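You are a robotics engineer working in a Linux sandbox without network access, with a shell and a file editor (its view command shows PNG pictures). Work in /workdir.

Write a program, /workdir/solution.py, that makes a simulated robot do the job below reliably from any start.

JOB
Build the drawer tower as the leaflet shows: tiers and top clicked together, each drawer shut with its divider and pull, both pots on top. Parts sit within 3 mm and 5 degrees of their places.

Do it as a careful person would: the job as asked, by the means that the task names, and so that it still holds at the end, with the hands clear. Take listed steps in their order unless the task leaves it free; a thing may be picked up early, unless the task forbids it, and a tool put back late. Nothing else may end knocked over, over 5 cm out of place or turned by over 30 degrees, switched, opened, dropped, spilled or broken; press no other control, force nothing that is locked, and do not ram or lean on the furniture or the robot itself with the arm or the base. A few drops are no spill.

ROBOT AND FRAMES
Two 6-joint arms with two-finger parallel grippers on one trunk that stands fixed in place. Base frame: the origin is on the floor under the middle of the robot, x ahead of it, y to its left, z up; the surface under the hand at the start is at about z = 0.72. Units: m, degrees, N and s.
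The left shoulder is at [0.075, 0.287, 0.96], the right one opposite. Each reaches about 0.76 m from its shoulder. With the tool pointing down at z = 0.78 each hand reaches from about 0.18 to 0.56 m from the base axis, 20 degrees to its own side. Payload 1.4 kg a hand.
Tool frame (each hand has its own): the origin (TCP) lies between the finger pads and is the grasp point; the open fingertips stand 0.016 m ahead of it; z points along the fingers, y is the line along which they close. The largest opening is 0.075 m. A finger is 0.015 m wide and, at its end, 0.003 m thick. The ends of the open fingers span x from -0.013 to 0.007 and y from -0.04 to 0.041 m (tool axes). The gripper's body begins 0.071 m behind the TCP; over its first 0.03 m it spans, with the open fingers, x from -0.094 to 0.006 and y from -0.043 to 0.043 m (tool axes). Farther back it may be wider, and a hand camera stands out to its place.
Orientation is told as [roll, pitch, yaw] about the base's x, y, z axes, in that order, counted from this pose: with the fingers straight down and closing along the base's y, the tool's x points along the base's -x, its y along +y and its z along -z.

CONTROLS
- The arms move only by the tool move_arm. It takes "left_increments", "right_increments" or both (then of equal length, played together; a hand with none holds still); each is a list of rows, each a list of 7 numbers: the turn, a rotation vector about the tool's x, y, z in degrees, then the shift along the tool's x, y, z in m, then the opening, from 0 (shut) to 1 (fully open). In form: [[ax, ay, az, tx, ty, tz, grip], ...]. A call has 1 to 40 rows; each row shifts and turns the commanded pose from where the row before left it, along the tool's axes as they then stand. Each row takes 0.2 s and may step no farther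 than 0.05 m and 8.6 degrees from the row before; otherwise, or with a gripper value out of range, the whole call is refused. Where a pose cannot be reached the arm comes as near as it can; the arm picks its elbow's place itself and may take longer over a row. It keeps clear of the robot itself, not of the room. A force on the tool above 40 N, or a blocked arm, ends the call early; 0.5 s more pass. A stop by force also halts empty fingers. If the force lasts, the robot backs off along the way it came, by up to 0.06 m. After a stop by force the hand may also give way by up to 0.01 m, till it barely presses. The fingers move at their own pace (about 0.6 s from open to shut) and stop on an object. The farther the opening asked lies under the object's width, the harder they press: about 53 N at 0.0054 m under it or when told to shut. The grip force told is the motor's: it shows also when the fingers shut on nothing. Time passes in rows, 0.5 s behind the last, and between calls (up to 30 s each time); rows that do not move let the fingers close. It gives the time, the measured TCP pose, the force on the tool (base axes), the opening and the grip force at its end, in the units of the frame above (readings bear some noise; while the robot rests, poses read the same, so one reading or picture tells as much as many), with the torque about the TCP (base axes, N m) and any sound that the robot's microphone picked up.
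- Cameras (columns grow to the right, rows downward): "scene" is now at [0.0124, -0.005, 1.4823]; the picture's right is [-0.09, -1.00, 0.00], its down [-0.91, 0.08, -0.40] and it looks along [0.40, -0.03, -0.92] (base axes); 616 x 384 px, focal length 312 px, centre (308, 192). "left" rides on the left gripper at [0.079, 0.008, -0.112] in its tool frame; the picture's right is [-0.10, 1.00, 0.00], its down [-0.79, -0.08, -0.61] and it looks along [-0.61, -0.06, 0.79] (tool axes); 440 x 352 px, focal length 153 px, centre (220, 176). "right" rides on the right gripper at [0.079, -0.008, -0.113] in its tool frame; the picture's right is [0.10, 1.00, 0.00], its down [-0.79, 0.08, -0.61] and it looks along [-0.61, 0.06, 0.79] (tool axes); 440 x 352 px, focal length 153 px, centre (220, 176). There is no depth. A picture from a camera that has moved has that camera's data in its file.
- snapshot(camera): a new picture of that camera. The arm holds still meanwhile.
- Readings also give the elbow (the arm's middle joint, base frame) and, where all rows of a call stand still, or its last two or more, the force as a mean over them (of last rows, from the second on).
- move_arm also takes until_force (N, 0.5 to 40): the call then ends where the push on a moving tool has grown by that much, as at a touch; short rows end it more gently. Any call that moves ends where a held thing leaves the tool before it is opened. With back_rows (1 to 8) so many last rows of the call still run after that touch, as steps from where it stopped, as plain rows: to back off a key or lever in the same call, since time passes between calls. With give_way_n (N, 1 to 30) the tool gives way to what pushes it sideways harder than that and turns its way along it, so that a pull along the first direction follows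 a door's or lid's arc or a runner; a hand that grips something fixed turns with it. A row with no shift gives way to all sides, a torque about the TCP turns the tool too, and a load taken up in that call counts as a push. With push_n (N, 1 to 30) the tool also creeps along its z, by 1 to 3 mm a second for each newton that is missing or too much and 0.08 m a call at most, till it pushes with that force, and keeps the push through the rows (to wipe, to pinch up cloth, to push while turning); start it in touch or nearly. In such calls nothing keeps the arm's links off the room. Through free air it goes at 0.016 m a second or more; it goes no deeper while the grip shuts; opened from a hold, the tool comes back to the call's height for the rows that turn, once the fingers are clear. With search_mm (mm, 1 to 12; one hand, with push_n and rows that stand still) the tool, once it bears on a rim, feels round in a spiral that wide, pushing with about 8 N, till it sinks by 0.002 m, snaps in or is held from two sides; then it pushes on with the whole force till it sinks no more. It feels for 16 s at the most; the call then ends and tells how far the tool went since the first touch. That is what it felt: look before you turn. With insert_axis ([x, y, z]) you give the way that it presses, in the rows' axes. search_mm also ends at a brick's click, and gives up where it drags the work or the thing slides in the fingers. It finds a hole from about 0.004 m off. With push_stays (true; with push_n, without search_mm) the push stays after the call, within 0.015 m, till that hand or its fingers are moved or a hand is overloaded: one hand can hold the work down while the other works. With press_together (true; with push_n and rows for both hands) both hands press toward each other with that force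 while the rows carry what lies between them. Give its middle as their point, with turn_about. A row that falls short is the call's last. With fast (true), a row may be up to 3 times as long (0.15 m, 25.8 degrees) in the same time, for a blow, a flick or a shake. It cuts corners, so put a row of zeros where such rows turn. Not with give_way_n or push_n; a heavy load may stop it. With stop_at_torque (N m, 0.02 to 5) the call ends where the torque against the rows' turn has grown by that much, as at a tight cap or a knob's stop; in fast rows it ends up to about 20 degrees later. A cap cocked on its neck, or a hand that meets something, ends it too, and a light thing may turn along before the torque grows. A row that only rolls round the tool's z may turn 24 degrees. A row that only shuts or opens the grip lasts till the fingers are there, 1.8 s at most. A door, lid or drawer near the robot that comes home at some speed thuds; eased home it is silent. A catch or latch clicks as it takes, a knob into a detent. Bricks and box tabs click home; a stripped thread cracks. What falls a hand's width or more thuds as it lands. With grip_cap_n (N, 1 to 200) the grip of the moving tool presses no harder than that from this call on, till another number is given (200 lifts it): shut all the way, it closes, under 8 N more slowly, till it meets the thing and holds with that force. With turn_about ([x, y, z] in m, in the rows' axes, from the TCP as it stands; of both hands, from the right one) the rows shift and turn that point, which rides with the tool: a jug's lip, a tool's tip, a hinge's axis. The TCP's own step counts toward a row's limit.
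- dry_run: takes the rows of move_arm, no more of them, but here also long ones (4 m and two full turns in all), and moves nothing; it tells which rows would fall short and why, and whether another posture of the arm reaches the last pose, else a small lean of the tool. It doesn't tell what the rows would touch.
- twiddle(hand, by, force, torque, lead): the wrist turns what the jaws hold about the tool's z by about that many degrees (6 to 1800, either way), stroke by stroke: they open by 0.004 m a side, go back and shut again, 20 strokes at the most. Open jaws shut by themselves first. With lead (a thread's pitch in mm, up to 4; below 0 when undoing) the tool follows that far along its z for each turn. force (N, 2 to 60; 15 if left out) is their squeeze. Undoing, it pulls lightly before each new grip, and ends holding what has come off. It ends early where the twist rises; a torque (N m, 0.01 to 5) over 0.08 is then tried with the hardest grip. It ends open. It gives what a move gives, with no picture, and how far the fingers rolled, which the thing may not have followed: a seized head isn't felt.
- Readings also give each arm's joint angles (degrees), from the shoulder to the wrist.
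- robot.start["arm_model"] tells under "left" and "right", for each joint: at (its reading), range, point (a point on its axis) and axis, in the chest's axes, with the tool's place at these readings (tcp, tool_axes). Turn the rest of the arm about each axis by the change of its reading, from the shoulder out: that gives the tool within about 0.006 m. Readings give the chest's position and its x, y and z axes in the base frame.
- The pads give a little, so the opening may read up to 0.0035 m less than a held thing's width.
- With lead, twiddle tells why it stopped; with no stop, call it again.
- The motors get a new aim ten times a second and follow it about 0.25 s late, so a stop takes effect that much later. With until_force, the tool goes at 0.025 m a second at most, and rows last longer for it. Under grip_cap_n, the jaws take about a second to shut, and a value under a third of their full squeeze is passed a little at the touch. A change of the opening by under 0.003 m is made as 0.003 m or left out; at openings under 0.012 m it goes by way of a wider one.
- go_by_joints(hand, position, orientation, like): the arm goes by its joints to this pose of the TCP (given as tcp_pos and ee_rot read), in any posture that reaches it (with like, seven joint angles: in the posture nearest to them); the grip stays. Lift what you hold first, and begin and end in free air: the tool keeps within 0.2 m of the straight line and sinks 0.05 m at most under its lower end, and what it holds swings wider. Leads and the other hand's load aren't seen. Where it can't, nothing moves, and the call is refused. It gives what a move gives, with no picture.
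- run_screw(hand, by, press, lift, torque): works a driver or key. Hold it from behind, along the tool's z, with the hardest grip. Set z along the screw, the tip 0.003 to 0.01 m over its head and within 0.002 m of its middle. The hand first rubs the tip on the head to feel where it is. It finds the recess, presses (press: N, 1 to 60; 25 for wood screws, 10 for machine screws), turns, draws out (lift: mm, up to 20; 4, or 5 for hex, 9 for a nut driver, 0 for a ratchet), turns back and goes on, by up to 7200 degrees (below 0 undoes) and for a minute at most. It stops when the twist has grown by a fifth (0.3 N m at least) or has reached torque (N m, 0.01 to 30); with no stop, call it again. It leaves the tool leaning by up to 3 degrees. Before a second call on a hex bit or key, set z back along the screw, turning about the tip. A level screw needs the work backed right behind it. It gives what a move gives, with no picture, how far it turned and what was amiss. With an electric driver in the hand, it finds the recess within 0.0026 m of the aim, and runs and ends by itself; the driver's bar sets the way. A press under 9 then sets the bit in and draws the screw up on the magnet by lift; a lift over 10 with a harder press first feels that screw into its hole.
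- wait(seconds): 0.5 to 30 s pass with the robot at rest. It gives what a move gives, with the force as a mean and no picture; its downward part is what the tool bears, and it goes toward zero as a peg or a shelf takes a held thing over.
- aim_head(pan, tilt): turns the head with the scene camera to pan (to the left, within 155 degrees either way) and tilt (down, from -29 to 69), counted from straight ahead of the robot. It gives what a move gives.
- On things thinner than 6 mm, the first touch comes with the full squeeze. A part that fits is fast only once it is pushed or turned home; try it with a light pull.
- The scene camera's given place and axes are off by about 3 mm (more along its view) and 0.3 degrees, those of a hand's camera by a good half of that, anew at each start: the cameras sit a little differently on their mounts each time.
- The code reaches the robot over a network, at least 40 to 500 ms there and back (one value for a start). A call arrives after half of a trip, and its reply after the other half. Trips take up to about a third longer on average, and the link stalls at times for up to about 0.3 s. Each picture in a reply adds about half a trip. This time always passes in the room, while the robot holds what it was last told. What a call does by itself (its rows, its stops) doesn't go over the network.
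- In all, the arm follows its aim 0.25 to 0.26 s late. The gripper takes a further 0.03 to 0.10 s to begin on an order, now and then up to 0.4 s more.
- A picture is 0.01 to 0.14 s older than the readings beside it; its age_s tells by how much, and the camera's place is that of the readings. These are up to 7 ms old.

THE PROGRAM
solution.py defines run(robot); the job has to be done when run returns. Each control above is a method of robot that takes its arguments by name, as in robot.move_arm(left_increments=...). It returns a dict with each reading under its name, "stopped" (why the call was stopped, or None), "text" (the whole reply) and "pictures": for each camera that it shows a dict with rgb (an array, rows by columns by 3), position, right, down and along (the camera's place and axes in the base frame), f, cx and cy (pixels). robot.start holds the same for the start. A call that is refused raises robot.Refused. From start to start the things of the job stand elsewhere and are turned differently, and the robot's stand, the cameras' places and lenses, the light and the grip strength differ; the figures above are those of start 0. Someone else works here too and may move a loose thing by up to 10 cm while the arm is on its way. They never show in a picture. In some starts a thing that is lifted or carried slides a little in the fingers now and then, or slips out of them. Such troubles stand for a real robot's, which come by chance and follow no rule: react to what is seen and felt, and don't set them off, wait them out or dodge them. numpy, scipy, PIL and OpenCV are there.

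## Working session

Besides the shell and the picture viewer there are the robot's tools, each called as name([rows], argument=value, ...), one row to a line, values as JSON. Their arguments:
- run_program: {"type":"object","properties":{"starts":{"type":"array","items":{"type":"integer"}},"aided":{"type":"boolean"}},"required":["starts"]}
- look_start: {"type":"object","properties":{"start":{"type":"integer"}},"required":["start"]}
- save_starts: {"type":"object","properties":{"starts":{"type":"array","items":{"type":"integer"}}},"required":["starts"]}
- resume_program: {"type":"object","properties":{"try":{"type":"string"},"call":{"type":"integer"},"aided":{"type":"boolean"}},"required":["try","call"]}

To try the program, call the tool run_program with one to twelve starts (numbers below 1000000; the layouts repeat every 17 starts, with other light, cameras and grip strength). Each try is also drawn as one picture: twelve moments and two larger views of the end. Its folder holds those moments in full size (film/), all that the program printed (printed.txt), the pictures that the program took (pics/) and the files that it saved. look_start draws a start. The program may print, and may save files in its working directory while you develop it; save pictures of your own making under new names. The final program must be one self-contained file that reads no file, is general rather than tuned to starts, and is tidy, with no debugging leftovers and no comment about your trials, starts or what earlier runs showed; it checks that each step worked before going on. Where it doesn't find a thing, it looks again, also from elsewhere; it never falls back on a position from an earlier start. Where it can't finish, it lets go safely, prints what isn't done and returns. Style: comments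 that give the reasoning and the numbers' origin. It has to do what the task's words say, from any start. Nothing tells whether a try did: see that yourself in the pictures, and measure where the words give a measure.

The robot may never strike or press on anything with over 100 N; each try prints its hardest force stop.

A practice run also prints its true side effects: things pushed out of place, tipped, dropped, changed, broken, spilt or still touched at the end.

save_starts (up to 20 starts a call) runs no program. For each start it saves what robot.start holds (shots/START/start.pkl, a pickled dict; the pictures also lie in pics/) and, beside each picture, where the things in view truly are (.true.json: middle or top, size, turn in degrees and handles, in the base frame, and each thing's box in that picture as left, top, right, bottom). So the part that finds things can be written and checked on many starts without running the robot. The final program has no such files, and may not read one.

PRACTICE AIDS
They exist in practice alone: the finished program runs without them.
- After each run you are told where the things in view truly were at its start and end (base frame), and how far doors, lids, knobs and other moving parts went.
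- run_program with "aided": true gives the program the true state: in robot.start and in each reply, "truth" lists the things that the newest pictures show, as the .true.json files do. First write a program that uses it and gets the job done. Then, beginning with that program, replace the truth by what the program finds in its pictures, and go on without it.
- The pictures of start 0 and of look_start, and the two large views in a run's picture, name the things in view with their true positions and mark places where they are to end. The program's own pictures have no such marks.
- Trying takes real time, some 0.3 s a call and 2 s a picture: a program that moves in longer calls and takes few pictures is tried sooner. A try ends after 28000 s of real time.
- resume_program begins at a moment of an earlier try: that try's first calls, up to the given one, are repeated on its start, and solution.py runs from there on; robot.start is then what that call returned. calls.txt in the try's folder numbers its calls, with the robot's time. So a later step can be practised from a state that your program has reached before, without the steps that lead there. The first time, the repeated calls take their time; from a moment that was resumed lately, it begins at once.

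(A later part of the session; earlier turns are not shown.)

```bash
cd /workdir && ls && wc -l src/*.py && cat build.py && cat solution.py
```

```text
__pycache__
a1.py
a2.py
build.py
c1.pkl
c1.py
c2.py
core.py
core_old.py
dev.py
dv.py
dv_old.py
g1.pkl
g1.py
g2.py
g3.py
geo.py
kin.py
lay.py
pics
raw.py
runs
sc.py
shots
so.py
solution.py
src
start0
t1.py
t2.py
t3.py
t4.py
t5.py
v
vw.py
x1.py
xl.py
  102 src/10_geometry.py
  135 src/20_shapes.py
  110 src/25_belief.py
  272 src/30_vision.py
  241 src/40_arm.py
  225 src/50_bench.py
  222 src/60_planner.py
  211 src/70_handling.py
  187 src/80_job.py
 1705 total
import glob,sys
src=''.join(open(f).read() for f in sorted(glob.glob('/workdir/src/*.py'))).rstrip()+'\n'
open('/workdir/core.py','w').write(src)
if 'final' in sys.argv: open('/workdir/solution.py','w').write(src)
import sys; sys.path.insert(0,'/workdir')
from dev import *
def f(j):
    j.take_stock(); j.choose_site(); save(j,'stock')
    j.set_base(); save(j,'base')
    for k,step in enumerate(j.steps()):
        j.check_stock(); j.build_in(*step); save(j,'s%d'%k)
    for a in j.bench.arms: j.park(a)
def run(robot): main(robot,f)
```

```bash
cd /workdir && cat src/10_geometry.py src/20_shapes.py src/25_belief.py
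```

```text
import functools
import itertools
from collections import namedtuple
from types import SimpleNamespace

import cv2
import numpy as np
from scipy.linalg import block_diag
from scipy.spatial import ConvexHull
from scipy.spatial.transform import Rotation

MM = 1e-3
DEG = np.pi / 180


# ---------------------------------------------------------------------------------------------
# Poses are 4 x 4 matrices. A small motion is (shift, turn) in base axes, about the pose's origin.
# ---------------------------------------------------------------------------------------------

def turn(vector):
    return cv2.Rodrigues(np.asarray(vector, float))[0]


def turn_of(matrix):
    return Rotation.from_matrix(matrix).as_rotvec()


def pose(position=(0, 0, 0), axes=None):
    T = np.eye(4)
    T[:3, 3] = position
    if axes is not None:
        T[:3, :3] = axes
    return T


def upright(x, y, z, yaw=0.0):
    return pose((x, y, z), turn((0, 0, yaw)))


def inverse(T):
    return pose(-T[:3, :3].T @ T[:3, 3], T[:3, :3].T)


def moved(T, motion):
    return pose(T[:3, 3] + motion[:3], turn(motion[3:]) @ T[:3, :3])


def lifted(T, height):
    return pose(T[:3, 3] + (0, 0, height), T[:3, :3])


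def motion_to(goal, T):
    return np.r_[goal[:3, 3] - T[:3, 3], turn_of(goal[:3, :3] @ T[:3, :3].T)]


def carry(T, points):
    return points @ T[:3, :3].T + T[:3, 3]


def yaw_of(T):
    return np.arctan2(T[1, 0] - T[0, 1], T[0, 0] + T[1, 1])


def tilt_of(T):
    return np.arccos(np.clip(T[2, 2], -1, 1))


def wrapped(angle):
    return (angle + np.pi) % (2 * np.pi) - np.pi


def unit(v):
    return v / np.maximum(np.linalg.norm(v, axis=-1, keepdims=True), 1e-12)


def squared_up(matrix):
    """The rotation nearest to a matrix of rounded readings."""
    U, _, V = np.linalg.svd(matrix)
    return U @ V


def skew(v):
    return np.array([[0, -v[2], v[1]], [v[2], 0, -v[0]], [-v[1], v[0], 0]])


def lever(offset):
    """Turns a small motion about one origin into the same motion about an origin that far away."""
    matrix = np.eye(6)
    matrix[:3, 3:] = -skew(offset)
    return matrix


def spread(mm, degrees):
    """Standard deviations along and about three axes."""
    return np.r_[np.ones(3) * mm * MM, np.ones(3) * degrees * DEG]


def turned_about(point, vector):
    R = turn(vector)
    return pose(point - R @ point, R)


# ---------------------------------------------------------------------------------------------
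# Shapes, in mm. A part's origin is the middle of its underside, its front is -y. The sizes were
# measured on close-up pictures of the parts from several sides.
# ---------------------------------------------------------------------------------------------

def box(x0, x1, y0, y1, z0, z1):
    return np.array(list(itertools.product((x0, x1), (y0, y1), (z0, z1))), float)


def both_sides(*boxes):
    return list(boxes) + [(-b[1], -b[0]) + b[2:] for b in boxes]


def square_frame(x, y, inner, outer, z0, z1):
    return [(x - outer, x - inner, y - outer, y + outer, z0, z1), (x + inner, x + outer, y - outer, y + outer, z0, z1),
            (x - inner, x + inner, y - outer, y - inner, z0, z1), (x - inner, x + inner, y + inner, y + outer, z0, z1)]


def circle(radius, z, count, x=0.0, y=0.0):
    angles = np.arange(count) * 2 * np.pi / count
    return np.c_[x + radius * np.cos(angles), y + radius * np.sin(angles), np.full(count, z)]


class Solid:
    """A union of convex lumps, each given by its corners: hides what is behind it, and collides."""

    def __init__(self, lumps):
        self.lumps = [np.asarray(lump, float) * MM for lump in lumps]
        faces = [np.unique(ConvexHull(lump).equations.round(7), axis=0) for lump in self.lumps]
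        most = max(map(len, faces))
        self.planes = np.array([np.resize(f, (most, 4)) for f in faces])
        corners = np.vstack(self.lumps)
        self.low, self.high = corners.min(0), corners.max(0)
        self.middle = (self.low + self.high) / 2
        self.radius = np.linalg.norm(corners - self.middle, axis=1).max()

    def distance(self, points):
        """How far each point lies outside (never more than the true distance)."""
        return (self.planes[..., :3] @ points.T + self.planes[..., 3:]).max(1).min(0)

    def hit(self, origin, rays):
        """For unit rays: how far the first face is (inf for a miss), and its normal."""
        normals = self.planes[..., :3]
        height = normals @ origin + self.planes[..., 3]
        slope = normals @ rays.T
        with np.errstate(divide='ignore', invalid='ignore'):
            depth = -height[..., None] / slope
        entering = np.where(slope < 0, depth, -np.inf)
        near = entering.max(1)
        near[(near > np.where(slope >= 0, depth, np.inf).min(1)) | (near < 0)] = np.inf
        lump, index = near.argmin(0), np.arange(len(rays))
        return near[lump, index], normals[lump, entering[lump, :, index].argmax(1)]

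    def skin(self, spacing):
        """Points along the lumps' edges and across their faces."""
        points = []
        for lump in self.lumps:
            for face in ConvexHull(lump).simplices:
                for a, b in itertools.combinations(lump[face], 2):
                    points.append(np.linspace(a, b, int(np.linalg.norm(b - a) / spacing) + 2))
        points = np.vstack(points)
        return points[np.unique((points / spacing * 1.5).round(), axis=0, return_index=True)[1]]


class Shape(Solid):
    """A solid with points along its outer edges, each with the normals of the two faces that meet
    there and the radius to which the edge is rounded. Turned by its period, it is the same again."""

    def __init__(self, boxes, spacing, rounding=0.0, rims=(), lumps=(), posts=(), period=360):
        super().__init__([box(*b[:6]) for b in boxes] + list(lumps))
        edges = []
        limits = np.array([b[:6] for b in boxes], float).reshape(-1, 3, 2)
        for b, axis, i, j in itertools.product(range(len(boxes)), range(3), (0, 1), (0, 1)):
            u, v = [k for k in range(3) if k != axis]
            first, second = np.eye(3)[u] * (2 * i - 1), np.eye(3)[v] * (2 * j - 1)
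            low, high = limits[b, axis]
            count = max(1, int((high - low) / spacing))
            points = np.zeros((count, 3))
            points[:, axis] = low + (high - low) * (np.arange(count) + 0.5) / count
            points[:, u], points[:, v] = limits[b, u, i], limits[b, v, j]
            # An edge of one box is an edge of the whole only where no other box adjoins it.
            for offset in (first - second, second - first, first + second):
                probe = (points + 0.05 * offset)[:, None]
                points = points[~((probe > limits[..., 0]) & (probe < limits[..., 1])).all(2).any(1)]
            radius = boxes[b][6] if len(boxes[b]) > 6 else rounding
            edges += [np.r_[p, first, second, radius] for p in points]
        for x, y, z, radius, outward, up in rims:
            for d in circle(1, 0, int(2 * np.pi * radius / spacing)):
                edges.append(np.r_[d * radius + (x, y, z), d * outward, 0, 0, up, rounding])
        # A cylinder's outline is that of a square post with its four edges rounded all the way.
        for radius, height in posts:
            for a, b, z in itertools.product((-1, 1), (-1, 1), np.arange(spacing, height - 1, spacing)):
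                edges.append(np.r_[a * radius, b * radius, z, a, 0, 0, 0, b, 0, radius])
        edges = np.array(edges)
        self.points, self.rounding = edges[:, :3] * MM, edges[:, 9] * MM
        self.first, self.second = edges[:, 3:6], edges[:, 6:9]
        self.outline, self.period = self.skin(8 * MM), period * DEG


TIER = Shape(both_sides((43, 52, -62, 62, 6.7, 44)) + [(-52, 52, -62, 62, 0, 6.7), (-43, 43, 57.5, 62, 6.7, 44)], 3, 0.3,
             lumps=[box(x - 2, x + 2, y - 2, y + 2, 44, 50) for x in (-47.5, 47.5) for y in (-45, 55)])
DRAWER = Shape(both_sides((39.4, 42.4, -59.4, 59.4, 4, 35), (11, 39.4, -59.4, -56.4, 4, 35),
                          (35.4, 39.4, 7, 10, 4, 32), (35.4, 39.4, 14, 17, 4, 32))
               + [(-42.4, 42.4, -59.4, 59.4, 0, 4), (-39.4, 39.4, 56.4, 59.4, 4, 35), (-11, 11, -59.4, -56.4, 4, 15.5)],
               3, 0.3)
TRAY = Shape(both_sides((49, 52, -62, 62, 9, 21)) + square_frame(20, -28, 20.6, 22.8, 9, 15)
             + [(-52, 52, -62, 62, 0, 9), (-49, 49, -62, -59, 9, 21), (-49, 49, 59, 62, 9, 21)], 3, 0.3,
             rims=[(-20, 28, 15, 22.7, -1, 1), (-20, 28, 15, 24.9, 1, 1)])
PULL = Shape([(-8, 8, -12, 2, 0, 18.5, 1.5), (-15, 15, 2, 5, 0, 19.5), (-10.5, 10.5, 5, 9, 0, 19.5),
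              (-15, 15, 9, 12, 0, 19.5)], 1.3, 0.7)
DIVIDER = Shape([(-39, 39, -1.5, 1.5, 0, 30)], 1.5, 0.3, period=180)
POT = Shape(square_frame(0, 0, 17, 20, 3, 34) + [(-20, 20, -20, 20, 0, 3)], 2, 0.3, period=90)
CUP = Shape([], 2, 0.3, rims=[(0, 0, 60, 22, 1, 1), (0, 0, 60, 19, -1, 1), (0, 0, 0, 22, 1, -1)], posts=[(22, 60)],
            lumps=[np.vstack([circle(22, 0, 16), circle(22, 60, 16)])], period=1)
HOLDER = Shape([(-30, 30, -7, -2, 0, 9), (-30, 30, 2, 7, 0, 9)], 3)


def finger_slice(z, back, thickness):
    return [(x, y, z) for x in (back, 7) for y in (0, thickness)]


# The gripper in its tool frame: a finger (its pad at y = 0) is a blade that widens and thickens
# toward its root. Behind the fingers come their slide, the motor, and the camera on its stalk.
FINGER_SLICES = [finger_slice(16, -8.5, 3), finger_slice(-12, -33, 8.5), finger_slice(-40, -60, 19),
                 finger_slice(-50, -94, 23), finger_slice(-71, -94, 23)]
FINGERS = {side: Solid([np.array(a + b) * (1, side, 1) for a, b in zip(FINGER_SLICES, FINGER_SLICES[1:])])
           for side in (-1, 1)}
PALM = Solid([box(-94, 7, -43, 43, -101, -63), box(-80, -8, -36, 36, -215, -101)])
STALK = Solid([box(64, 100, -24, 24, -135, -98), box(-8, 70, -12, 12, -150, -115)])
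# The plate that carries both arms, in the base frame.
PLATE = Solid([box(-70, 150, -408, 408, 880, 897)])
# Where the leaflet may be, counted from the middle of the board with x toward its far edge.
LEAFLET = Solid([[(x + lean, y, z) for x in (205, 400) for y in (-260, 260) for lean, z in ((0, 0), (70, 300))]])


# ---------------------------------------------------------------------------------------------
# The belief: a Kalman filter over the poses of all parts and the errors of arms and cameras.
# ---------------------------------------------------------------------------------------------

class Belief:
    """One vector with one covariance, so that a picture of one thing corrects all that is tied to it."""

    def __init__(self):
        self.values, self.covariance, self.frames = np.zeros(0), np.zeros((0, 0)), []

    def enrol(self, frame, deviations):
        slot = len(self.values) + np.arange(len(deviations))
        self.values = np.r_[self.values, np.zeros(len(slot))]
        self.covariance = block_diag(self.covariance, np.diag(deviations ** 2))
        self.frames.append(frame)
        return slot

    def set(self, values):
        self.values = values
        for frame in sorted(self.frames, key=Frame.depth):
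            frame.refresh()

    def snapshot(self):
        return self.values, self.covariance.copy(), [(frame.anchor, frame.carrier) for frame in self.frames]

    def restore(self, snapshot):
        values, covariance, anchors = snapshot
        self.covariance = covariance.copy()
        for frame, (anchor, carrier) in zip(self.frames, anchors):
            frame.anchor, frame.carrier = anchor, carrier
        self.set(values)

    def mix(self, slot, rows, noise):
        """The errors in a slot become these combinations of all errors, plus fresh noise."""
        self.covariance[slot] = rows @ self.covariance
        self.covariance[:, slot] = self.covariance @ rows.T
        self.covariance[slot, slot] += noise ** 2


class Frame:
    """An estimated pose that rides on a carrier (None for the base). Its errors are counted along
    and about its own axes; its jacobian tells how it moves with each value of the belief."""

    def __init__(self, belief, anchor, deviations, carrier=None):
        self.belief, self.anchor, self.carrier = belief, anchor, carrier
        self.slot = belief.enrol(self, deviations)

    def depth(self):
        return self.carrier.depth() + 1 if self.carrier else 0

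    def rides_on(self, other):
        return self.carrier is other or (self.carrier is not None and self.carrier.rides_on(other))

    def refresh(self):
        error = self.belief.values[self.slot]
        self.local = self.anchor @ pose(error[:3], turn(error[3:]))
        self.pose = self.carrier.pose @ self.local if self.carrier else self.local
        self.jacobian = self.share_of(self.carrier)
        self.jacobian[:3, self.slot[:3]] = self.jacobian[3:, self.slot[3:]] = self.pose[:3, :3]

    def share_of(self, other):
        if other is None:
            return np.zeros((6, len(self.belief.values)))
        return lever(self.pose[:3, 3] - other.pose[:3, 3]) @ other.jacobian

    def against(self, other):
        """The jacobian of this frame's motion as seen from the other."""
        return self.jacobian - self.share_of(other)

    def put(self, T, deviations, carrier=None, remembered=0.0):
        """Sets the frame at pose T on a carrier. Along the axes marked in remembered, T derives from
        the estimate so far and inherits its errors."""
        rows = np.kron(np.eye(2), T[:3, :3].T) @ self.against(carrier)
        self.belief.mix(self.slot, rows * (np.ones(6) * remembered)[:, None], deviations)
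        self.anchor, self.carrier = inverse(carrier.pose) @ T if carrier else T, carrier
        values = self.belief.values.copy()
        values[self.slot] = 0
        self.belief.set(values)

    def loosen(self, deviations):
        self.belief.covariance[self.slot, self.slot] += deviations ** 2

    def doubt(self, other):
        """The standard deviations of its motion as seen from the other frame, in base axes."""
        rows = self.against(other)
        return np.sqrt(np.einsum('ij,ij->i', rows @ self.belief.covariance, rows))


class Thing(Frame):
    """A part of the kit, or a fixed thing that is only in the way."""

    def __init__(self, belief, name, shape, colour):
        super().__init__(belief, np.eye(4), np.zeros(6))
        self.name, self.shape, self.colour = name, shape, colour
        self.found = self.examined = self.built = False

    @property
    def solid(self):
        return self.shape, self.pose, self.colour

    def body(self):
        """The part on which it rests in the end, if it has been built in; else itself."""
        return self.carrier.body() if isinstance(self.carrier, Thing) else self

    def turn_nearest_to(self, T):
        """Of the poses that look the same, takes the one nearest to T."""
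        angle = self.shape.period * np.round(yaw_of(inverse(self.pose) @ T) / self.shape.period)
        self.put(self.pose @ upright(0, 0, 0, angle), np.zeros(6), self.carrier, remembered=1)
```

```bash
cd /workdir && cat src/40_arm.py
```

```text
# ---------------------------------------------------------------------------------------------
# The arms. "Angles" are those of the links, which differ from what the motors read.
# ---------------------------------------------------------------------------------------------

JOINTS = [0, 1, 3, 4, 5, 6]  # of the seven readings, the third belongs to no joint
FINGERS_DOWN = np.diag([-1.0, 1.0, -1.0])
FULL_OPENING = 0.075
# Measured in free air: how far friction keeps each motor behind its aim, the play between motor and
# link to either side (only the unloaded first joint shows it), the trunk's lean, and how far each
# joint gives per metre that the gripper's weight has of leverage on it.
LAG = np.array([0.16, 0.33, 0.25, 0.2, 0.22, 0.25]) * DEG
PLAY = np.array([0.13, 0, 0, 0, 0, 0]) * DEG
LEAN = np.array([0, -1.1 * DEG, 0])
SAG = np.array([0, 0.7, 1.5, 5, 10, 10]) * DEG
STIFFNESS = np.array([75, 75, 75, 11.5, 11.5, 11.5])  # N m a radian, from pressing on the board
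GRIPPER_WEIGHT_AT = np.array([-0.03, 0, -0.11])
UNEXPLAINED = np.array([0.07, 0.04, 0.06, 0.1, 0.1, 0.15]) * DEG  # what that model leaves, anew after a move


class Chain:
    """The arm's kinematics, for many sets of angles at once."""

    def __init__(self, start, side):
        model = start['arm_model'][side]
        chest = pose(start['chest position'], np.array(start['chest axes']).T)
        self.zero, self.limits = np.radians(model['at'])[JOINTS], np.radians(model['range'])[JOINTS]
        self.points = carry(chest, np.array(model['point'])[JOINTS])
        self.axes = unit(np.array(model['axis'])[JOINTS] @ chest[:3, :3].T)
        self.tool = chest @ pose(model['tcp'], squared_up(np.array(model['tool_axes']).T))
        self.twists = np.array([np.r_[np.c_[skew(axis), np.cross(point, axis)], [np.zeros(4)]]
                                for axis, point in zip(self.axes, self.points)])

    def forward(self, angles):
        """The tool's poses, and their motion with each joint."""
        change = (angles - self.zero)[..., None, None]
        steps = np.eye(4) + np.sin(change) * self.twists + (1 - np.cos(change)) * (self.twists @ self.twists)
        for joint in range(1, 6):
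            steps[..., joint, :, :] = steps[..., joint - 1, :, :] @ steps[..., joint, :, :]
        T = steps[..., 5, :, :] @ self.tool
        axes = (steps[..., :3, :3] @ self.axes[:, :, None])[..., 0]
        points = (steps[..., :3, :3] @ self.points[:, :, None])[..., 0] + steps[..., :3, 3]
        return T, np.concatenate([np.cross(axes, T[..., None, :3, 3] - points), axes], -1).swapaxes(-1, -2)

    def usual_angles(self, goals):
        """A start for solve: elbow up, the wrist straight, turned and rolled toward the goals."""
        wrist = goals[:, :3, 3] - 0.15 * goals[:, :3, 2] - self.points[0]
        home = self.tool[:3, 3] - self.points[0]
        angles = np.tile(np.radians([0, 30, 85, 60, 90, 0]), (len(goals), 1))
        angles[:, 0] = self.zero[0] + self.axes[0, 2] * (np.arctan2(wrist[:, 1], wrist[:, 0]) - np.arctan2(*home[1::-1]))
        T, jacobian = self.forward(angles)
        left = T[:, :3, :3].swapaxes(1, 2) @ goals[:, :3, :3]
        sense = (jacobian[:, 3:, 5] * T[:, :3, 2]).sum(1)
        angles[:, 5] = sense * np.arctan2(left[:, 1, 0] - left[:, 0, 1], left[:, 0, 0] + left[:, 1, 1])
        return angles

    def solve(self, goals, near=None):
        """The angles for each goal, and how far they stay inside the joints' ranges (-1 if it is missed)."""
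        angles = self.usual_angles(goals) if near is None else np.ones((len(goals), 1)) * near
        unsolved = np.arange(len(goals))
        for _ in range(16):
            T, jacobian = self.forward(angles[unsolved])
            miss = np.c_[goals[unsolved, :3, 3] - T[:, :3, 3], turn_of(goals[unsolved, :3, :3] @ T[:, :3, :3].swapaxes(1, 2))]
            across = jacobian.swapaxes(1, 2)
            step = np.linalg.solve(across @ jacobian + 1e-5 * np.eye(6), across @ miss[..., None])[..., 0]
            angles[unsolved] += step / np.maximum(np.abs(step).max(1, keepdims=True) / 0.5, 1)
            unsolved = unsolved[np.abs(miss).max(1) > 3e-5]
            if not len(unsolved):
                break
        angles[:, 5] = wrapped(angles[:, 5])
        margin = np.minimum(angles - self.limits[:, 0], self.limits[:, 1] - angles).min(1)
        margin[unsolved] = -1
        return angles, margin


class Hand(Frame):
    """Where the tool truly is. Its values: each joint's offset, sag and passing error, and the shift and
    turn of the arm's foot. The deviations are those that pictures of the parts showed between arms."""

    def __init__(self, belief, chain, motors):
        deviations = np.r_[np.array([0.3, 1, 1, 3, 3, 3]) * DEG, np.array([0, 1.5, 2.5, 2, 3, 3]) * DEG, UNEXPLAINED,
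                           spread((8, 5, 4), (0.4, 0.3, 0.3))]
        super().__init__(belief, np.eye(4), deviations)
        self.chain, self.motors, self.play = chain, motors, np.zeros(6)

    def leverage(self, angles):
        T, jacobian = self.chain.forward(angles)
        arm = (T[..., :3, :3] @ GRIPPER_WEIGHT_AT)[..., None]
        return jacobian[..., 4, :] * arm[..., 0, :] - jacobian[..., 3, :] * arm[..., 1, :] - jacobian[..., 2, :]

    def misreading(self, angles):
        """By how much the links' angles exceed the motors', play aside."""
        offset, sag, passing, _ = self.belief.values[self.slot].reshape(4, 6)
        return offset + passing + (SAG + sag) * self.leverage(angles)

    def refresh(self):
        error, foot = self.belief.values[self.slot[18:]], self.chain.points[0]
        self.foot = pose(error[:3]) @ turned_about(foot, LEAN + error[3:])
        self.angles = self.motors + self.play + self.misreading(self.motors)
        T, jacobian = self.chain.forward(self.angles)
        self.pose = self.foot @ T
        self.jacobian = self.share_of(None)
        self.jacobian[:, self.slot] = np.c_[jacobian, jacobian * self.leverage(self.motors), jacobian, lever(T[:3, 3] - foot)]

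    def advance(self, track):
        """Takes note of the motors' angles in the order in which they were passed."""
        travel = 0.0
        for motors in track:
            self.play = np.clip(self.play - (motors - self.motors), -PLAY, PLAY)
            travel += np.abs(motors - self.motors).max()
            self.motors = motors
        kept, slot = np.exp(-travel / (8 * DEG)), self.slot[12:18]
        self.belief.mix(slot, kept * np.eye(len(self.belief.values))[slot], np.sqrt(1 - kept ** 2) * UNEXPLAINED)
        values = self.belief.values.copy()
        values[slot] *= kept
        self.belief.set(values)

    def poses(self, angles):
        return self.foot @ self.chain.forward(angles)[0]

    def solve(self, goals, near=None):
        return self.chain.solve(inverse(self.foot) @ np.asarray(goals), near)


class Arm:
    """Moves one arm through given link angles, making up for friction and play."""

    def __init__(self, robot, belief, side):
        self.robot, self.side, self.reply = robot, side, robot.start
        self.chain = Chain(robot.start, side)
        self.hand = Hand(belief, self.chain, self.read_motors())
        self.mount = inverse(self.read_pose()) @ camera_pose(robot.start['pictures'][side])
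        self.camera = Frame(belief, self.mount, spread((1.7, 1.7, 2.2), 0.2), self.hand)
        self.held, self.opening = None, FULL_OPENING
        # The aim is what the motors were last told, heading the way each last went (-1 to 1), and
        # droop what lies between aim and motors besides friction, as from a load.
        self.aim, self.heading, self.droop = self.hand.motors, np.zeros(6), np.zeros(6)
        self.in_step = True

    def reading(self, name):
        return self.reply[self.side + '_' + name]

    def read_pose(self):
        R = Rotation.from_euler('xyz', self.reading('ee_rot'), degrees=True).as_matrix()
        return pose(self.reading('tcp_pos'), R @ FINGERS_DOWN)

    def read_motors(self):
        """The pose reads finer than the joint angles do, so these are worked out from it."""
        return self.chain.solve(self.read_pose()[None], np.radians(self.reading('joint angles'))[JOINTS])[0][0]

    def note(self, reply, track=()):
        self.reply = reply
        self.hand.advance([*track, self.read_motors()])

    def solids(self):
        T, half = self.hand.pose, self.reading('gripper_width') / 2
        return [(PALM, T, None), (STALK, T, None)] + [(FINGERS[s], T @ pose((0, s * half, 0)), None) for s in (-1, 1)]

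    def picture(self):
        picture = self.robot.snapshot(camera=self.side)['pictures'][self.side]
        tool = camera_pose(picture) @ inverse(self.mount)
        self.hand.advance(self.chain.solve(tool[None], self.hand.motors)[0])
        return picture

    def aims_for(self, path, pace, extra):
        """The motors' aims for a path, cut into rows; also the heading at its end."""
        angles, heading, aims = self.hand.angles, self.heading, [self.aim]
        for target, more in zip(path, extra):
            heading = np.clip(heading + (target - angles) / (0.04 * DEG), -1, 1)
            aim = target - self.hand.misreading(target) + (PLAY + LAG) * heading + self.droop + more
            motion = motion_to(*self.chain.forward(np.array([aim, aims[-1]]))[0])
            turning = max(np.linalg.norm(motion[3:]), np.abs(aim - aims[-1]).max())
            count = int(max(np.linalg.norm(motion[:3]) / pace, turning / (6.5 * DEG))) + 1
            aims += list(np.linspace(aims[-1], aim, count + 1)[1:])
            angles = target
        return aims[1:], heading

    def increments(self, aims):
        poses = self.chain.forward(np.array([self.aim, *aims]))[0]
        steps = [inverse(a) @ b for a, b in zip(poses, poses[1:])]
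        return [np.r_[np.degrees(turn_of(T[:3, :3])), T[:3, 3], self.opening / FULL_OPENING].tolist() for T in steps]

    def follow(self, path, pace=0.035, free=True, extra=None, **options):
        """Goes through a list of angles, pace metres a row at most. Tells whether all rows ran."""
        aims, heading = self.aims_for(path, pace, np.zeros((len(path), 6)) if extra is None else extra)
        for first in range(0, len(aims), 40):
            part = slice(first, first + 40)
            reply = self.robot.move_arm(**{self.side + '_increments': self.increments(aims[part])}, **options)
            if reply['stopped'] or 'out of reach' in reply['text']:
                self.note(reply)
                self.lose_step()
                return False
            self.note(reply, aims[part][:-2] if free else ())
            self.aim = aims[part][-1]
        self.heading = heading
        if free:
            behind = self.aim - self.hand.motors - LAG * heading - self.droop
            if np.abs(behind).max() > 3 * DEG:  # five times what friction and loads explain
                self.lose_step()
                return False
            self.droop += 0.5 * behind
        return True

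    def give(self, angles, force, point):
        """How far the joints give when the tool presses down with a force at a point. Aiming that much
        beyond the contact presses straight, where aiming lower would bend the soft wrist aside."""
        T, jacobian = self.chain.forward(angles)
        push = np.array([0, 0, -force])
        return jacobian.T @ np.r_[push, np.cross(point - (self.hand.foot @ T)[:3, 3], push)] / STIFFNESS

    def lose_step(self):
        """After a stop the commanded pose is known only roughly: about where the arm is."""
        self.aim, self.heading, self.droop, self.in_step = self.hand.motors, np.zeros(6), np.zeros(6), False

    def regain_step(self):
        """In free air: go_by_joints takes an absolute pose, which makes the commanded one known again."""
        if not self.in_step:
            self.aim = self.hand.motors
            T = self.chain.forward(self.aim)[0]
            angles = Rotation.from_matrix(T[:3, :3] @ FINGERS_DOWN).as_euler('xyz', degrees=True)
            self.note(self.robot.go_by_joints(hand=self.side, position=T[:3, 3].tolist(), orientation=angles.tolist(),
                                              like=self.reading('joint angles')))
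            self.heading, self.droop, self.in_step = np.zeros(6), np.zeros(6), True

    def line(self, *goals, spacing=0.01):
        """The angles for straight lines through these tool poses; None if out of reach."""
        poses = [self.hand.pose]
        for goal in goals:
            start = poses[-1]
            motion = motion_to(goal, start)
            count = int(max(np.linalg.norm(motion[:3]) / spacing, np.linalg.norm(motion[3:]) / (4 * DEG))) + 1
            poses += [moved(start, motion * (i + 1) / count) for i in range(count)]
        angles, margin = self.hand.solve(poses[1:], self.hand.angles)
        return list(angles) if margin.min() > 0 else None

    def grip(self, opening, **options):
        self.opening = opening
        rows = [[0, 0, 0, 0, 0, 0, opening / FULL_OPENING]]
        self.note(self.robot.move_arm(**{self.side + '_increments': rows}, **options))
        return self.reading('gripper_width')
```

```bash
cd /workdir && cat src/30_vision.py
```

```text
# ---------------------------------------------------------------------------------------------
# Vision: the edges of the known shapes are laid over the edges in the pictures.
# ---------------------------------------------------------------------------------------------

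# Each colour as (ln red/green, ln blue/green), which shading leaves alone.
COLOURS = {'board': (-0.21, 0.23), 'purple': (0.13, 0.51), 'pink': (0.51, 0.28), 'teal': (-0.75, -0.04),
           'yellow': (0.14, -1.02), 'blue': (-0.62, 0.56), 'orange': (0.66, -0.88), 'green': (-1.05, -0.96),
           'grey': (-0.02, 0.00), 'wood': (0.20, -0.38)}
EDGE_NOISE = 0.5  # px; several times the grain's effect, as neighbouring points share their errors
SHAPE_NOISE = spread(0.15, 0.1)  # no picture tells a pose better than the shapes are known
SIZE_NOISE = 0.6 * MM  # of a shape's apparent radius, which is all that tells its distance


def sigmoid(x):
    return 1 / (1 + np.exp(-np.clip(x, -30, 30)))


def lookup(image, pixels, method=cv2.INTER_LINEAR):
    shape = pixels.shape[:-1]
    pixels = pixels.reshape(-1, shape[-1], 2).astype(np.float32)
    values = cv2.remap(image, pixels, None, method, borderMode=cv2.BORDER_REPLICATE)
    return values.reshape(shape + image.shape[2:])


def camera_pose(picture):
    return pose(picture['position'], squared_up(np.array([picture['right'], picture['down'], picture['along']]).T))


class View:
    """A picture, with the frame of its camera and the share of each colour in each pixel."""

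    def __init__(self, picture, frame):
        self.rgb, self.frame = np.asarray(picture['rgb'], np.float32), frame
        self.f, self.centre = picture['f'], np.array([picture['cx'], picture['cy']]) - 0.5
        self.smooth = cv2.GaussianBlur(self.rgb, (0, 0), 0.7)
        self.slopes = [cv2.Sobel(self.smooth, -1, *order) / 8 for order in ((1, 0), (0, 1))]
        logs = np.log(self.smooth + 4)
        self.chroma = np.dstack([logs[..., 0] - logs[..., 1], logs[..., 2] - logs[..., 1]])

    def light_on(self, board_pixels):
        """The colour cast and the exposure, from pixels of which most show the board; None if too few do."""
        columns, rows = board_pixels.astype(int).T
        casts, levels, cast = self.chroma[rows, columns] - COLOURS['board'], self.smooth[rows, columns, 1], 0
        for width in (0.22, 0.12, 0.08):
            near = np.linalg.norm(casts - cast, axis=1) < width
            if near.sum() < 25:
                return None
            cast = np.median(casts[near], 0).astype(np.float32)
        return cast, np.median(levels[near])

    def sort_colours(self, cast, level):
        chroma = self.chroma - cast
        # Gloss bleaches a colour, so it may lie anywhere on a stretch of its line from grey.
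        odds = {}
        for name, colour in COLOURS.items():
            colour = np.float32(colour)
            least, most = (1, 1) if name in ('grey', 'wood') else (0.8, 1.2) if name == 'board' else (0.65, 2)
            along = np.clip(chroma @ colour / (colour @ colour), least, most)
            miss = ((chroma - along[..., None] * colour) ** 2).sum(2)
            odds[name] = 1 / (miss + 0.004) ** 3
        total = sum(odds.values())
        self.share = {name: value / total for name, value in odds.items()}
        self.share['grey'] *= sigmoid((self.smooth[..., 1] / level - 0.7) * 12)  # the gripper is grey too, but dark

    @property
    def eye(self):
        return self.frame.pose[:3, 3]

    def local(self, points):
        return (points - self.eye) @ self.frame.pose[:3, :3]

    def project(self, points):
        local = self.local(points)
        return local[..., :2] / np.maximum(local[..., 2:], 1e-3) * self.f + self.centre

    def rays(self, pixels):
        return unit(np.c_[(pixels - self.centre) / self.f, np.ones(len(pixels))]) @ self.frame.pose[:3, :3].T

    def on_level(self, pixels, z):
        rays = self.rays(pixels)
        return self.eye + rays * (z - self.eye[2]) / np.minimum(rays[:, 2:], -1e-3)

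    def pixel_size(self, point):
        return np.linalg.norm(point - self.eye) / self.f

    def inside(self, pixels, border=4):
        return ((pixels > border) & (pixels < np.array(self.rgb.shape[1::-1]) - 1 - border)).all(-1)

    def first_hits(self, pixels, solids):
        """Per pixel: the depth, the index among solids and the normal of the nearest surface."""
        rays = self.rays(pixels)
        depth, owner, normal = np.full(len(rays), np.inf), np.full(len(rays), -1), np.zeros((len(rays), 3))
        for index, (solid, T, _) in enumerate(solids):
            offset = carry(T, solid.middle) - self.eye
            near = np.flatnonzero(offset @ offset - (rays @ offset).clip(0) ** 2 < solid.radius ** 2)
            if len(near):
                d, n = solid.hit(carry(inverse(T), self.eye), rays[near] @ T[:3, :3])
                closer = d < depth[near]
                near = near[closer]
                depth[near], owner[near], normal[near] = d[closer], index, n[closer] @ T[:3, :3].T
        return depth, owner, normal


class Edges:
    """The edge points that a view should show of a thing at pose T, among other solids."""

    def __init__(self, view, thing, T, others, most=None):
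        self.view, self.thing, self.own = view, thing, view.share[thing.colour]
        shape = thing.shape
        chosen = slice(None, None, max(1, len(shape.points) // most) if most else 1)
        first, second, radius = shape.first[chosen], shape.second[chosen], shape.rounding[chosen, None]
        axis = shape.points[chosen] - radius * (first + second)
        sight = unit(carry(inverse(T), view.eye) - axis)
        a, b = (first * sight).sum(1, keepdims=True), (second * sight).sum(1, keepdims=True)
        # With one face turned away the edge is an outline, which touches the rounding at a tangent;
        # with both in sight it is a crease, seen at the rounding's middle.
        outline = a * b < 0
        outward = unit(np.where(outline, np.abs(b) * first + np.abs(a) * second, first + second))
        self.points, self.tangents, self.outline = axis + radius * outward, np.cross(first, second), outline[:, 0]
        pixels, self.normals, stretch = self.drawn(T)
        side = ((view.project(carry(T, self.points + 1e-4 * outward)) - pixels) * self.normals).sum(1)
        self.tangents[side < 0] *= -1  # so that each normal in the picture points away from the thing
        self.normals[side < 0] *= -1
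        local = view.local(carry(T, self.points))
        reach = np.linalg.norm(local, axis=1)
        keep = (np.maximum(a, b)[:, 0] > 0.02) & (self.outline | (radius[:, 0] < 1 * MM))
        keep &= view.inside(pixels) & (local[:, 2] > 0.02) & (stretch * reach / view.f > 0.3)
        self.select(keep)
        pixels, reach = pixels[keep], reach[keep]

        solids = [(shape, T, thing.colour)] + others
        probes = pixels[None] + np.array([-2.0, -0.8, 0.8, 2.0, 0.0])[:, None, None] * self.normals
        depth, owner, normal = view.first_hits(probes.reshape(-1, 2), solids)
        depth, owner, normal = depth.reshape(5, -1), owner.reshape(5, -1), normal.reshape(5, -1, 3)
        same = np.array([colour == thing.colour for _, _, colour in solids] + [False])[owner]
        self.border = self.outline & same[1] & ~same[2] & ~same[3]
        self.alone = np.all([(owner[i] == owner[i + 1]) & (np.linalg.norm(normal[i] - normal[i + 1], axis=1) < 0.6)
                             for i in (0, 2)], 0)
        # What stands in front may lie a little elsewhere than believed, so keep off its borders.
        self.select((depth[4] > reach - 2.5 * MM) & ~((owner > 0) & (depth < reach - 3 * MM)).any(0))

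    def __len__(self):
        return len(self.points)

    def select(self, keep):
        for name in ('points', 'tangents', 'normals', 'outline', 'border', 'alone'):
            if hasattr(self, name):
                setattr(self, name, getattr(self, name)[keep])

    def drawn(self, T):
        """Where the points fall in the picture, the edges' normals there, and px per m along them."""
        pixels = self.view.project(carry(T, self.points))
        along = self.view.project(carry(T, self.points + 1e-4 * self.tangents)) - pixels
        return pixels, unit(along)[:, ::-1] * (1, -1), np.linalg.norm(along, axis=1) / 1e-4

    def scores(self, T, shifts):
        """How well the picture bears out pose T with each of many shifts, from 0 to about 1."""
        if len(self) < 4:
            return np.zeros(len(shifts))
        pixels = self.view.project(carry(T, self.points)[:, None] + shifts)
        normals = self.drawn(T)[1][:, None]
        slope = sum(lookup(s, pixels) * normals[..., k, None] for k, s in enumerate(self.view.slopes))
        strength = np.minimum(np.linalg.norm(slope, axis=2) / 8, 1)
        within = lookup(self.own, pixels - 1.5 * normals)
        contrast = (within - lookup(self.own, pixels + 1.5 * normals))[self.border].sum(0) / max(self.border.sum(), 10)
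        return 0.6 * contrast + 0.5 * (strength * within).mean(0)

    def measure(self, reach):
        """Finds each point's edge within reach pixels, as the steepest step in colour."""
        pixels, self.normals, _ = self.drawn(self.thing.pose)
        offsets = np.arange(-reach - 0.75, reach + 0.76, 0.25)
        line = pixels[:, None] + offsets[:, None] * self.normals[:, None]
        along = (self.normals[:, ::-1] * (-1, 1))[:, None]
        profile = sum(lookup(self.view.rgb, line + k * along, cv2.INTER_CUBIC) for k in (-1, 0, 1)) / 3
        steep = np.linalg.norm(profile[:, 4:] - profile[:, :-4], axis=2)
        offsets, line = offsets[3:-3], line[:, 3:-3]
        before, peak, after = steep[:, :-2], steep[:, 1:-1], steep[:, 2:]
        step = 1.5 * self.normals[:, None]
        within, without = lookup(self.own, line - step), lookup(self.own, line + step)
        fitting = np.where(self.border[:, None], within * (1.25 - without), np.maximum(within, without)) + 0.02
        merit = (peak > before) * (peak >= after) * np.minimum(peak, 30) * fitting
        merit *= np.exp(-1.2 * (offsets / reach) ** 2)
        best = np.arange(len(pixels)), merit.argmax(1)
        a, b, c = before[best], peak[best], after[best]
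        offset = offsets[best[1]] + 0.125 * (a - c) / np.minimum(a - 2 * b + c, -1e-6)
        self.found = pixels + offset[:, None] * self.normals
        self.weights = (merit[best] > 0) * np.clip((b - 5) / 15, 0, 1) * np.minimum(2 * fitting[best], 1)
        # A thin wall's edges could be taken for each other, so wide searches use the borders alone.
        self.weights *= np.where(self.border, 1, 0.4 if reach < 2 else 0.03) * np.where(self.alone, 1, 0.4)

    def misses(self):
        """The points' misses in px, and their change with a motion of the thing against the camera."""
        view, T = self.view, self.thing.pose
        world = carry(T, self.points)
        local = view.local(world)
        pull = np.c_[self.normals, -(self.normals * local[:, :2]).sum(1) / local[:, 2]] * view.f / local[:, 2:]
        pull = pull @ view.frame.pose[:3, :3].T
        return ((view.project(world) - self.found) * self.normals).sum(1), np.c_[pull, np.cross(world - T[:3, 3], pull)]

    def hits(self):
        return (np.abs(self.misses()[0]) < 0.9) & (self.weights > 0.04)

    def support(self):
        """The share of the border points that lie on an edge of the right colour."""
        return self.hits()[self.border].sum() / max(self.border.sum(), 1)

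    def evidence(self):
        """For comparing poses: points on an edge count for a pose, the others against it."""
        return (self.hits() * (1.5 - np.abs(self.misses()[0])) - 0.5).sum()


def search(view, things, others, pivot, radius, turns):
    """Tries the things together at a grid of shifts in the pivot's xy plane and at turns about its z.
    Returns (score, transform) of the best shift for each turn, the best first."""
    pitch = 1.5 * view.pixel_size(pivot[:3, 3])
    axis = np.arange(-int(radius / pitch), int(radius / pitch) + 1) * pitch
    shifts = np.array([(x, y, 0) for x in axis for y in axis if np.hypot(x, y) <= radius]) @ pivot[:3, :3].T
    results, drawn_at = [], np.inf
    for angle in turns:
        spin = turned_about(pivot[:3, 3], angle * pivot[:3, 2])
        poses = [spin @ thing.pose for thing in things]
        if abs(angle - drawn_at) > 9 * DEG:
            solids = [(thing.shape, T, thing.colour) for thing, T in zip(things, poses)]
            sets = [Edges(view, thing, poses[i], solids[:i] + solids[i + 1:] + others, 300)
                    for i, thing in enumerate(things)]
            drawn_at = angle
        scores = sum(edges.scores(T, shifts) * len(edges) for edges, T in zip(sets, poses))
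        scores = scores / max(1, sum(map(len, sets)))
        results.append((scores.max(), pose(shifts[scores.argmax()]) @ spin))
    return sorted(results, key=lambda result: -result[0])


def fit(view, things, solids_besides, guesses=None, reaches=(3, 2, 1.5, 1)):
    """Updates the belief so that the things' drawn edges lie on the seen ones. A guess is a transform
    that a search found for a thing; it only sets where the fit starts. Returns each thing's Edges."""
    belief = view.frame.belief
    prior, covariance = belief.values, belief.covariance

    def update(terms):
        H, g = np.zeros_like(covariance), np.zeros_like(prior)
        for thing, stiffness, slope in terms:
            rows = thing.against(view.frame)
            H += rows.T @ stiffness @ rows
            g += rows.T @ slope
        system = np.eye(len(prior)) + covariance @ H
        belief.set(prior + np.linalg.solve(system, covariance @ (H @ (belief.values - prior) - g)))
        return system

    if guesses:
        stiffness = np.diag(spread(1, 1) ** -2)
        update([(thing, stiffness, -stiffness @ motion_to(guess @ thing.pose, thing.pose))
                for thing, guess in guesses.items()])
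    for stage, reach in enumerate(reaches):
        if stage in (0, len(reaches) - 2):
            sets = [Edges(view, thing, thing.pose, solids_besides([thing])) for thing in things]
            sets = [edges for edges in sets if len(edges)]
        for edges in sets:
            edges.measure(reach)
        for softness in (0.6, 0.3, 0.25):
            terms = []
            for edges in sets:
                miss, rows = edges.misses()
                weighted = rows.T * edges.weights / (1 + (miss / (softness * reach)) ** 2) / EDGE_NOISE ** 2
                depth = np.r_[edges.thing.pose[:3, 3] - view.eye, 0, 0, 0] * SIZE_NOISE / edges.thing.shape.radius
                damping = np.linalg.inv(np.eye(6) + weighted @ rows @ (np.diag(SHAPE_NOISE ** 2) + np.outer(depth, depth)))
                terms.append((edges.thing, damping @ weighted @ rows, damping @ weighted @ miss))
            system = update(terms)
    posterior = np.linalg.solve(system, covariance)
    belief.covariance = (posterior + posterior.T) / 2
    return {edges.thing: edges for edges in sets}
```

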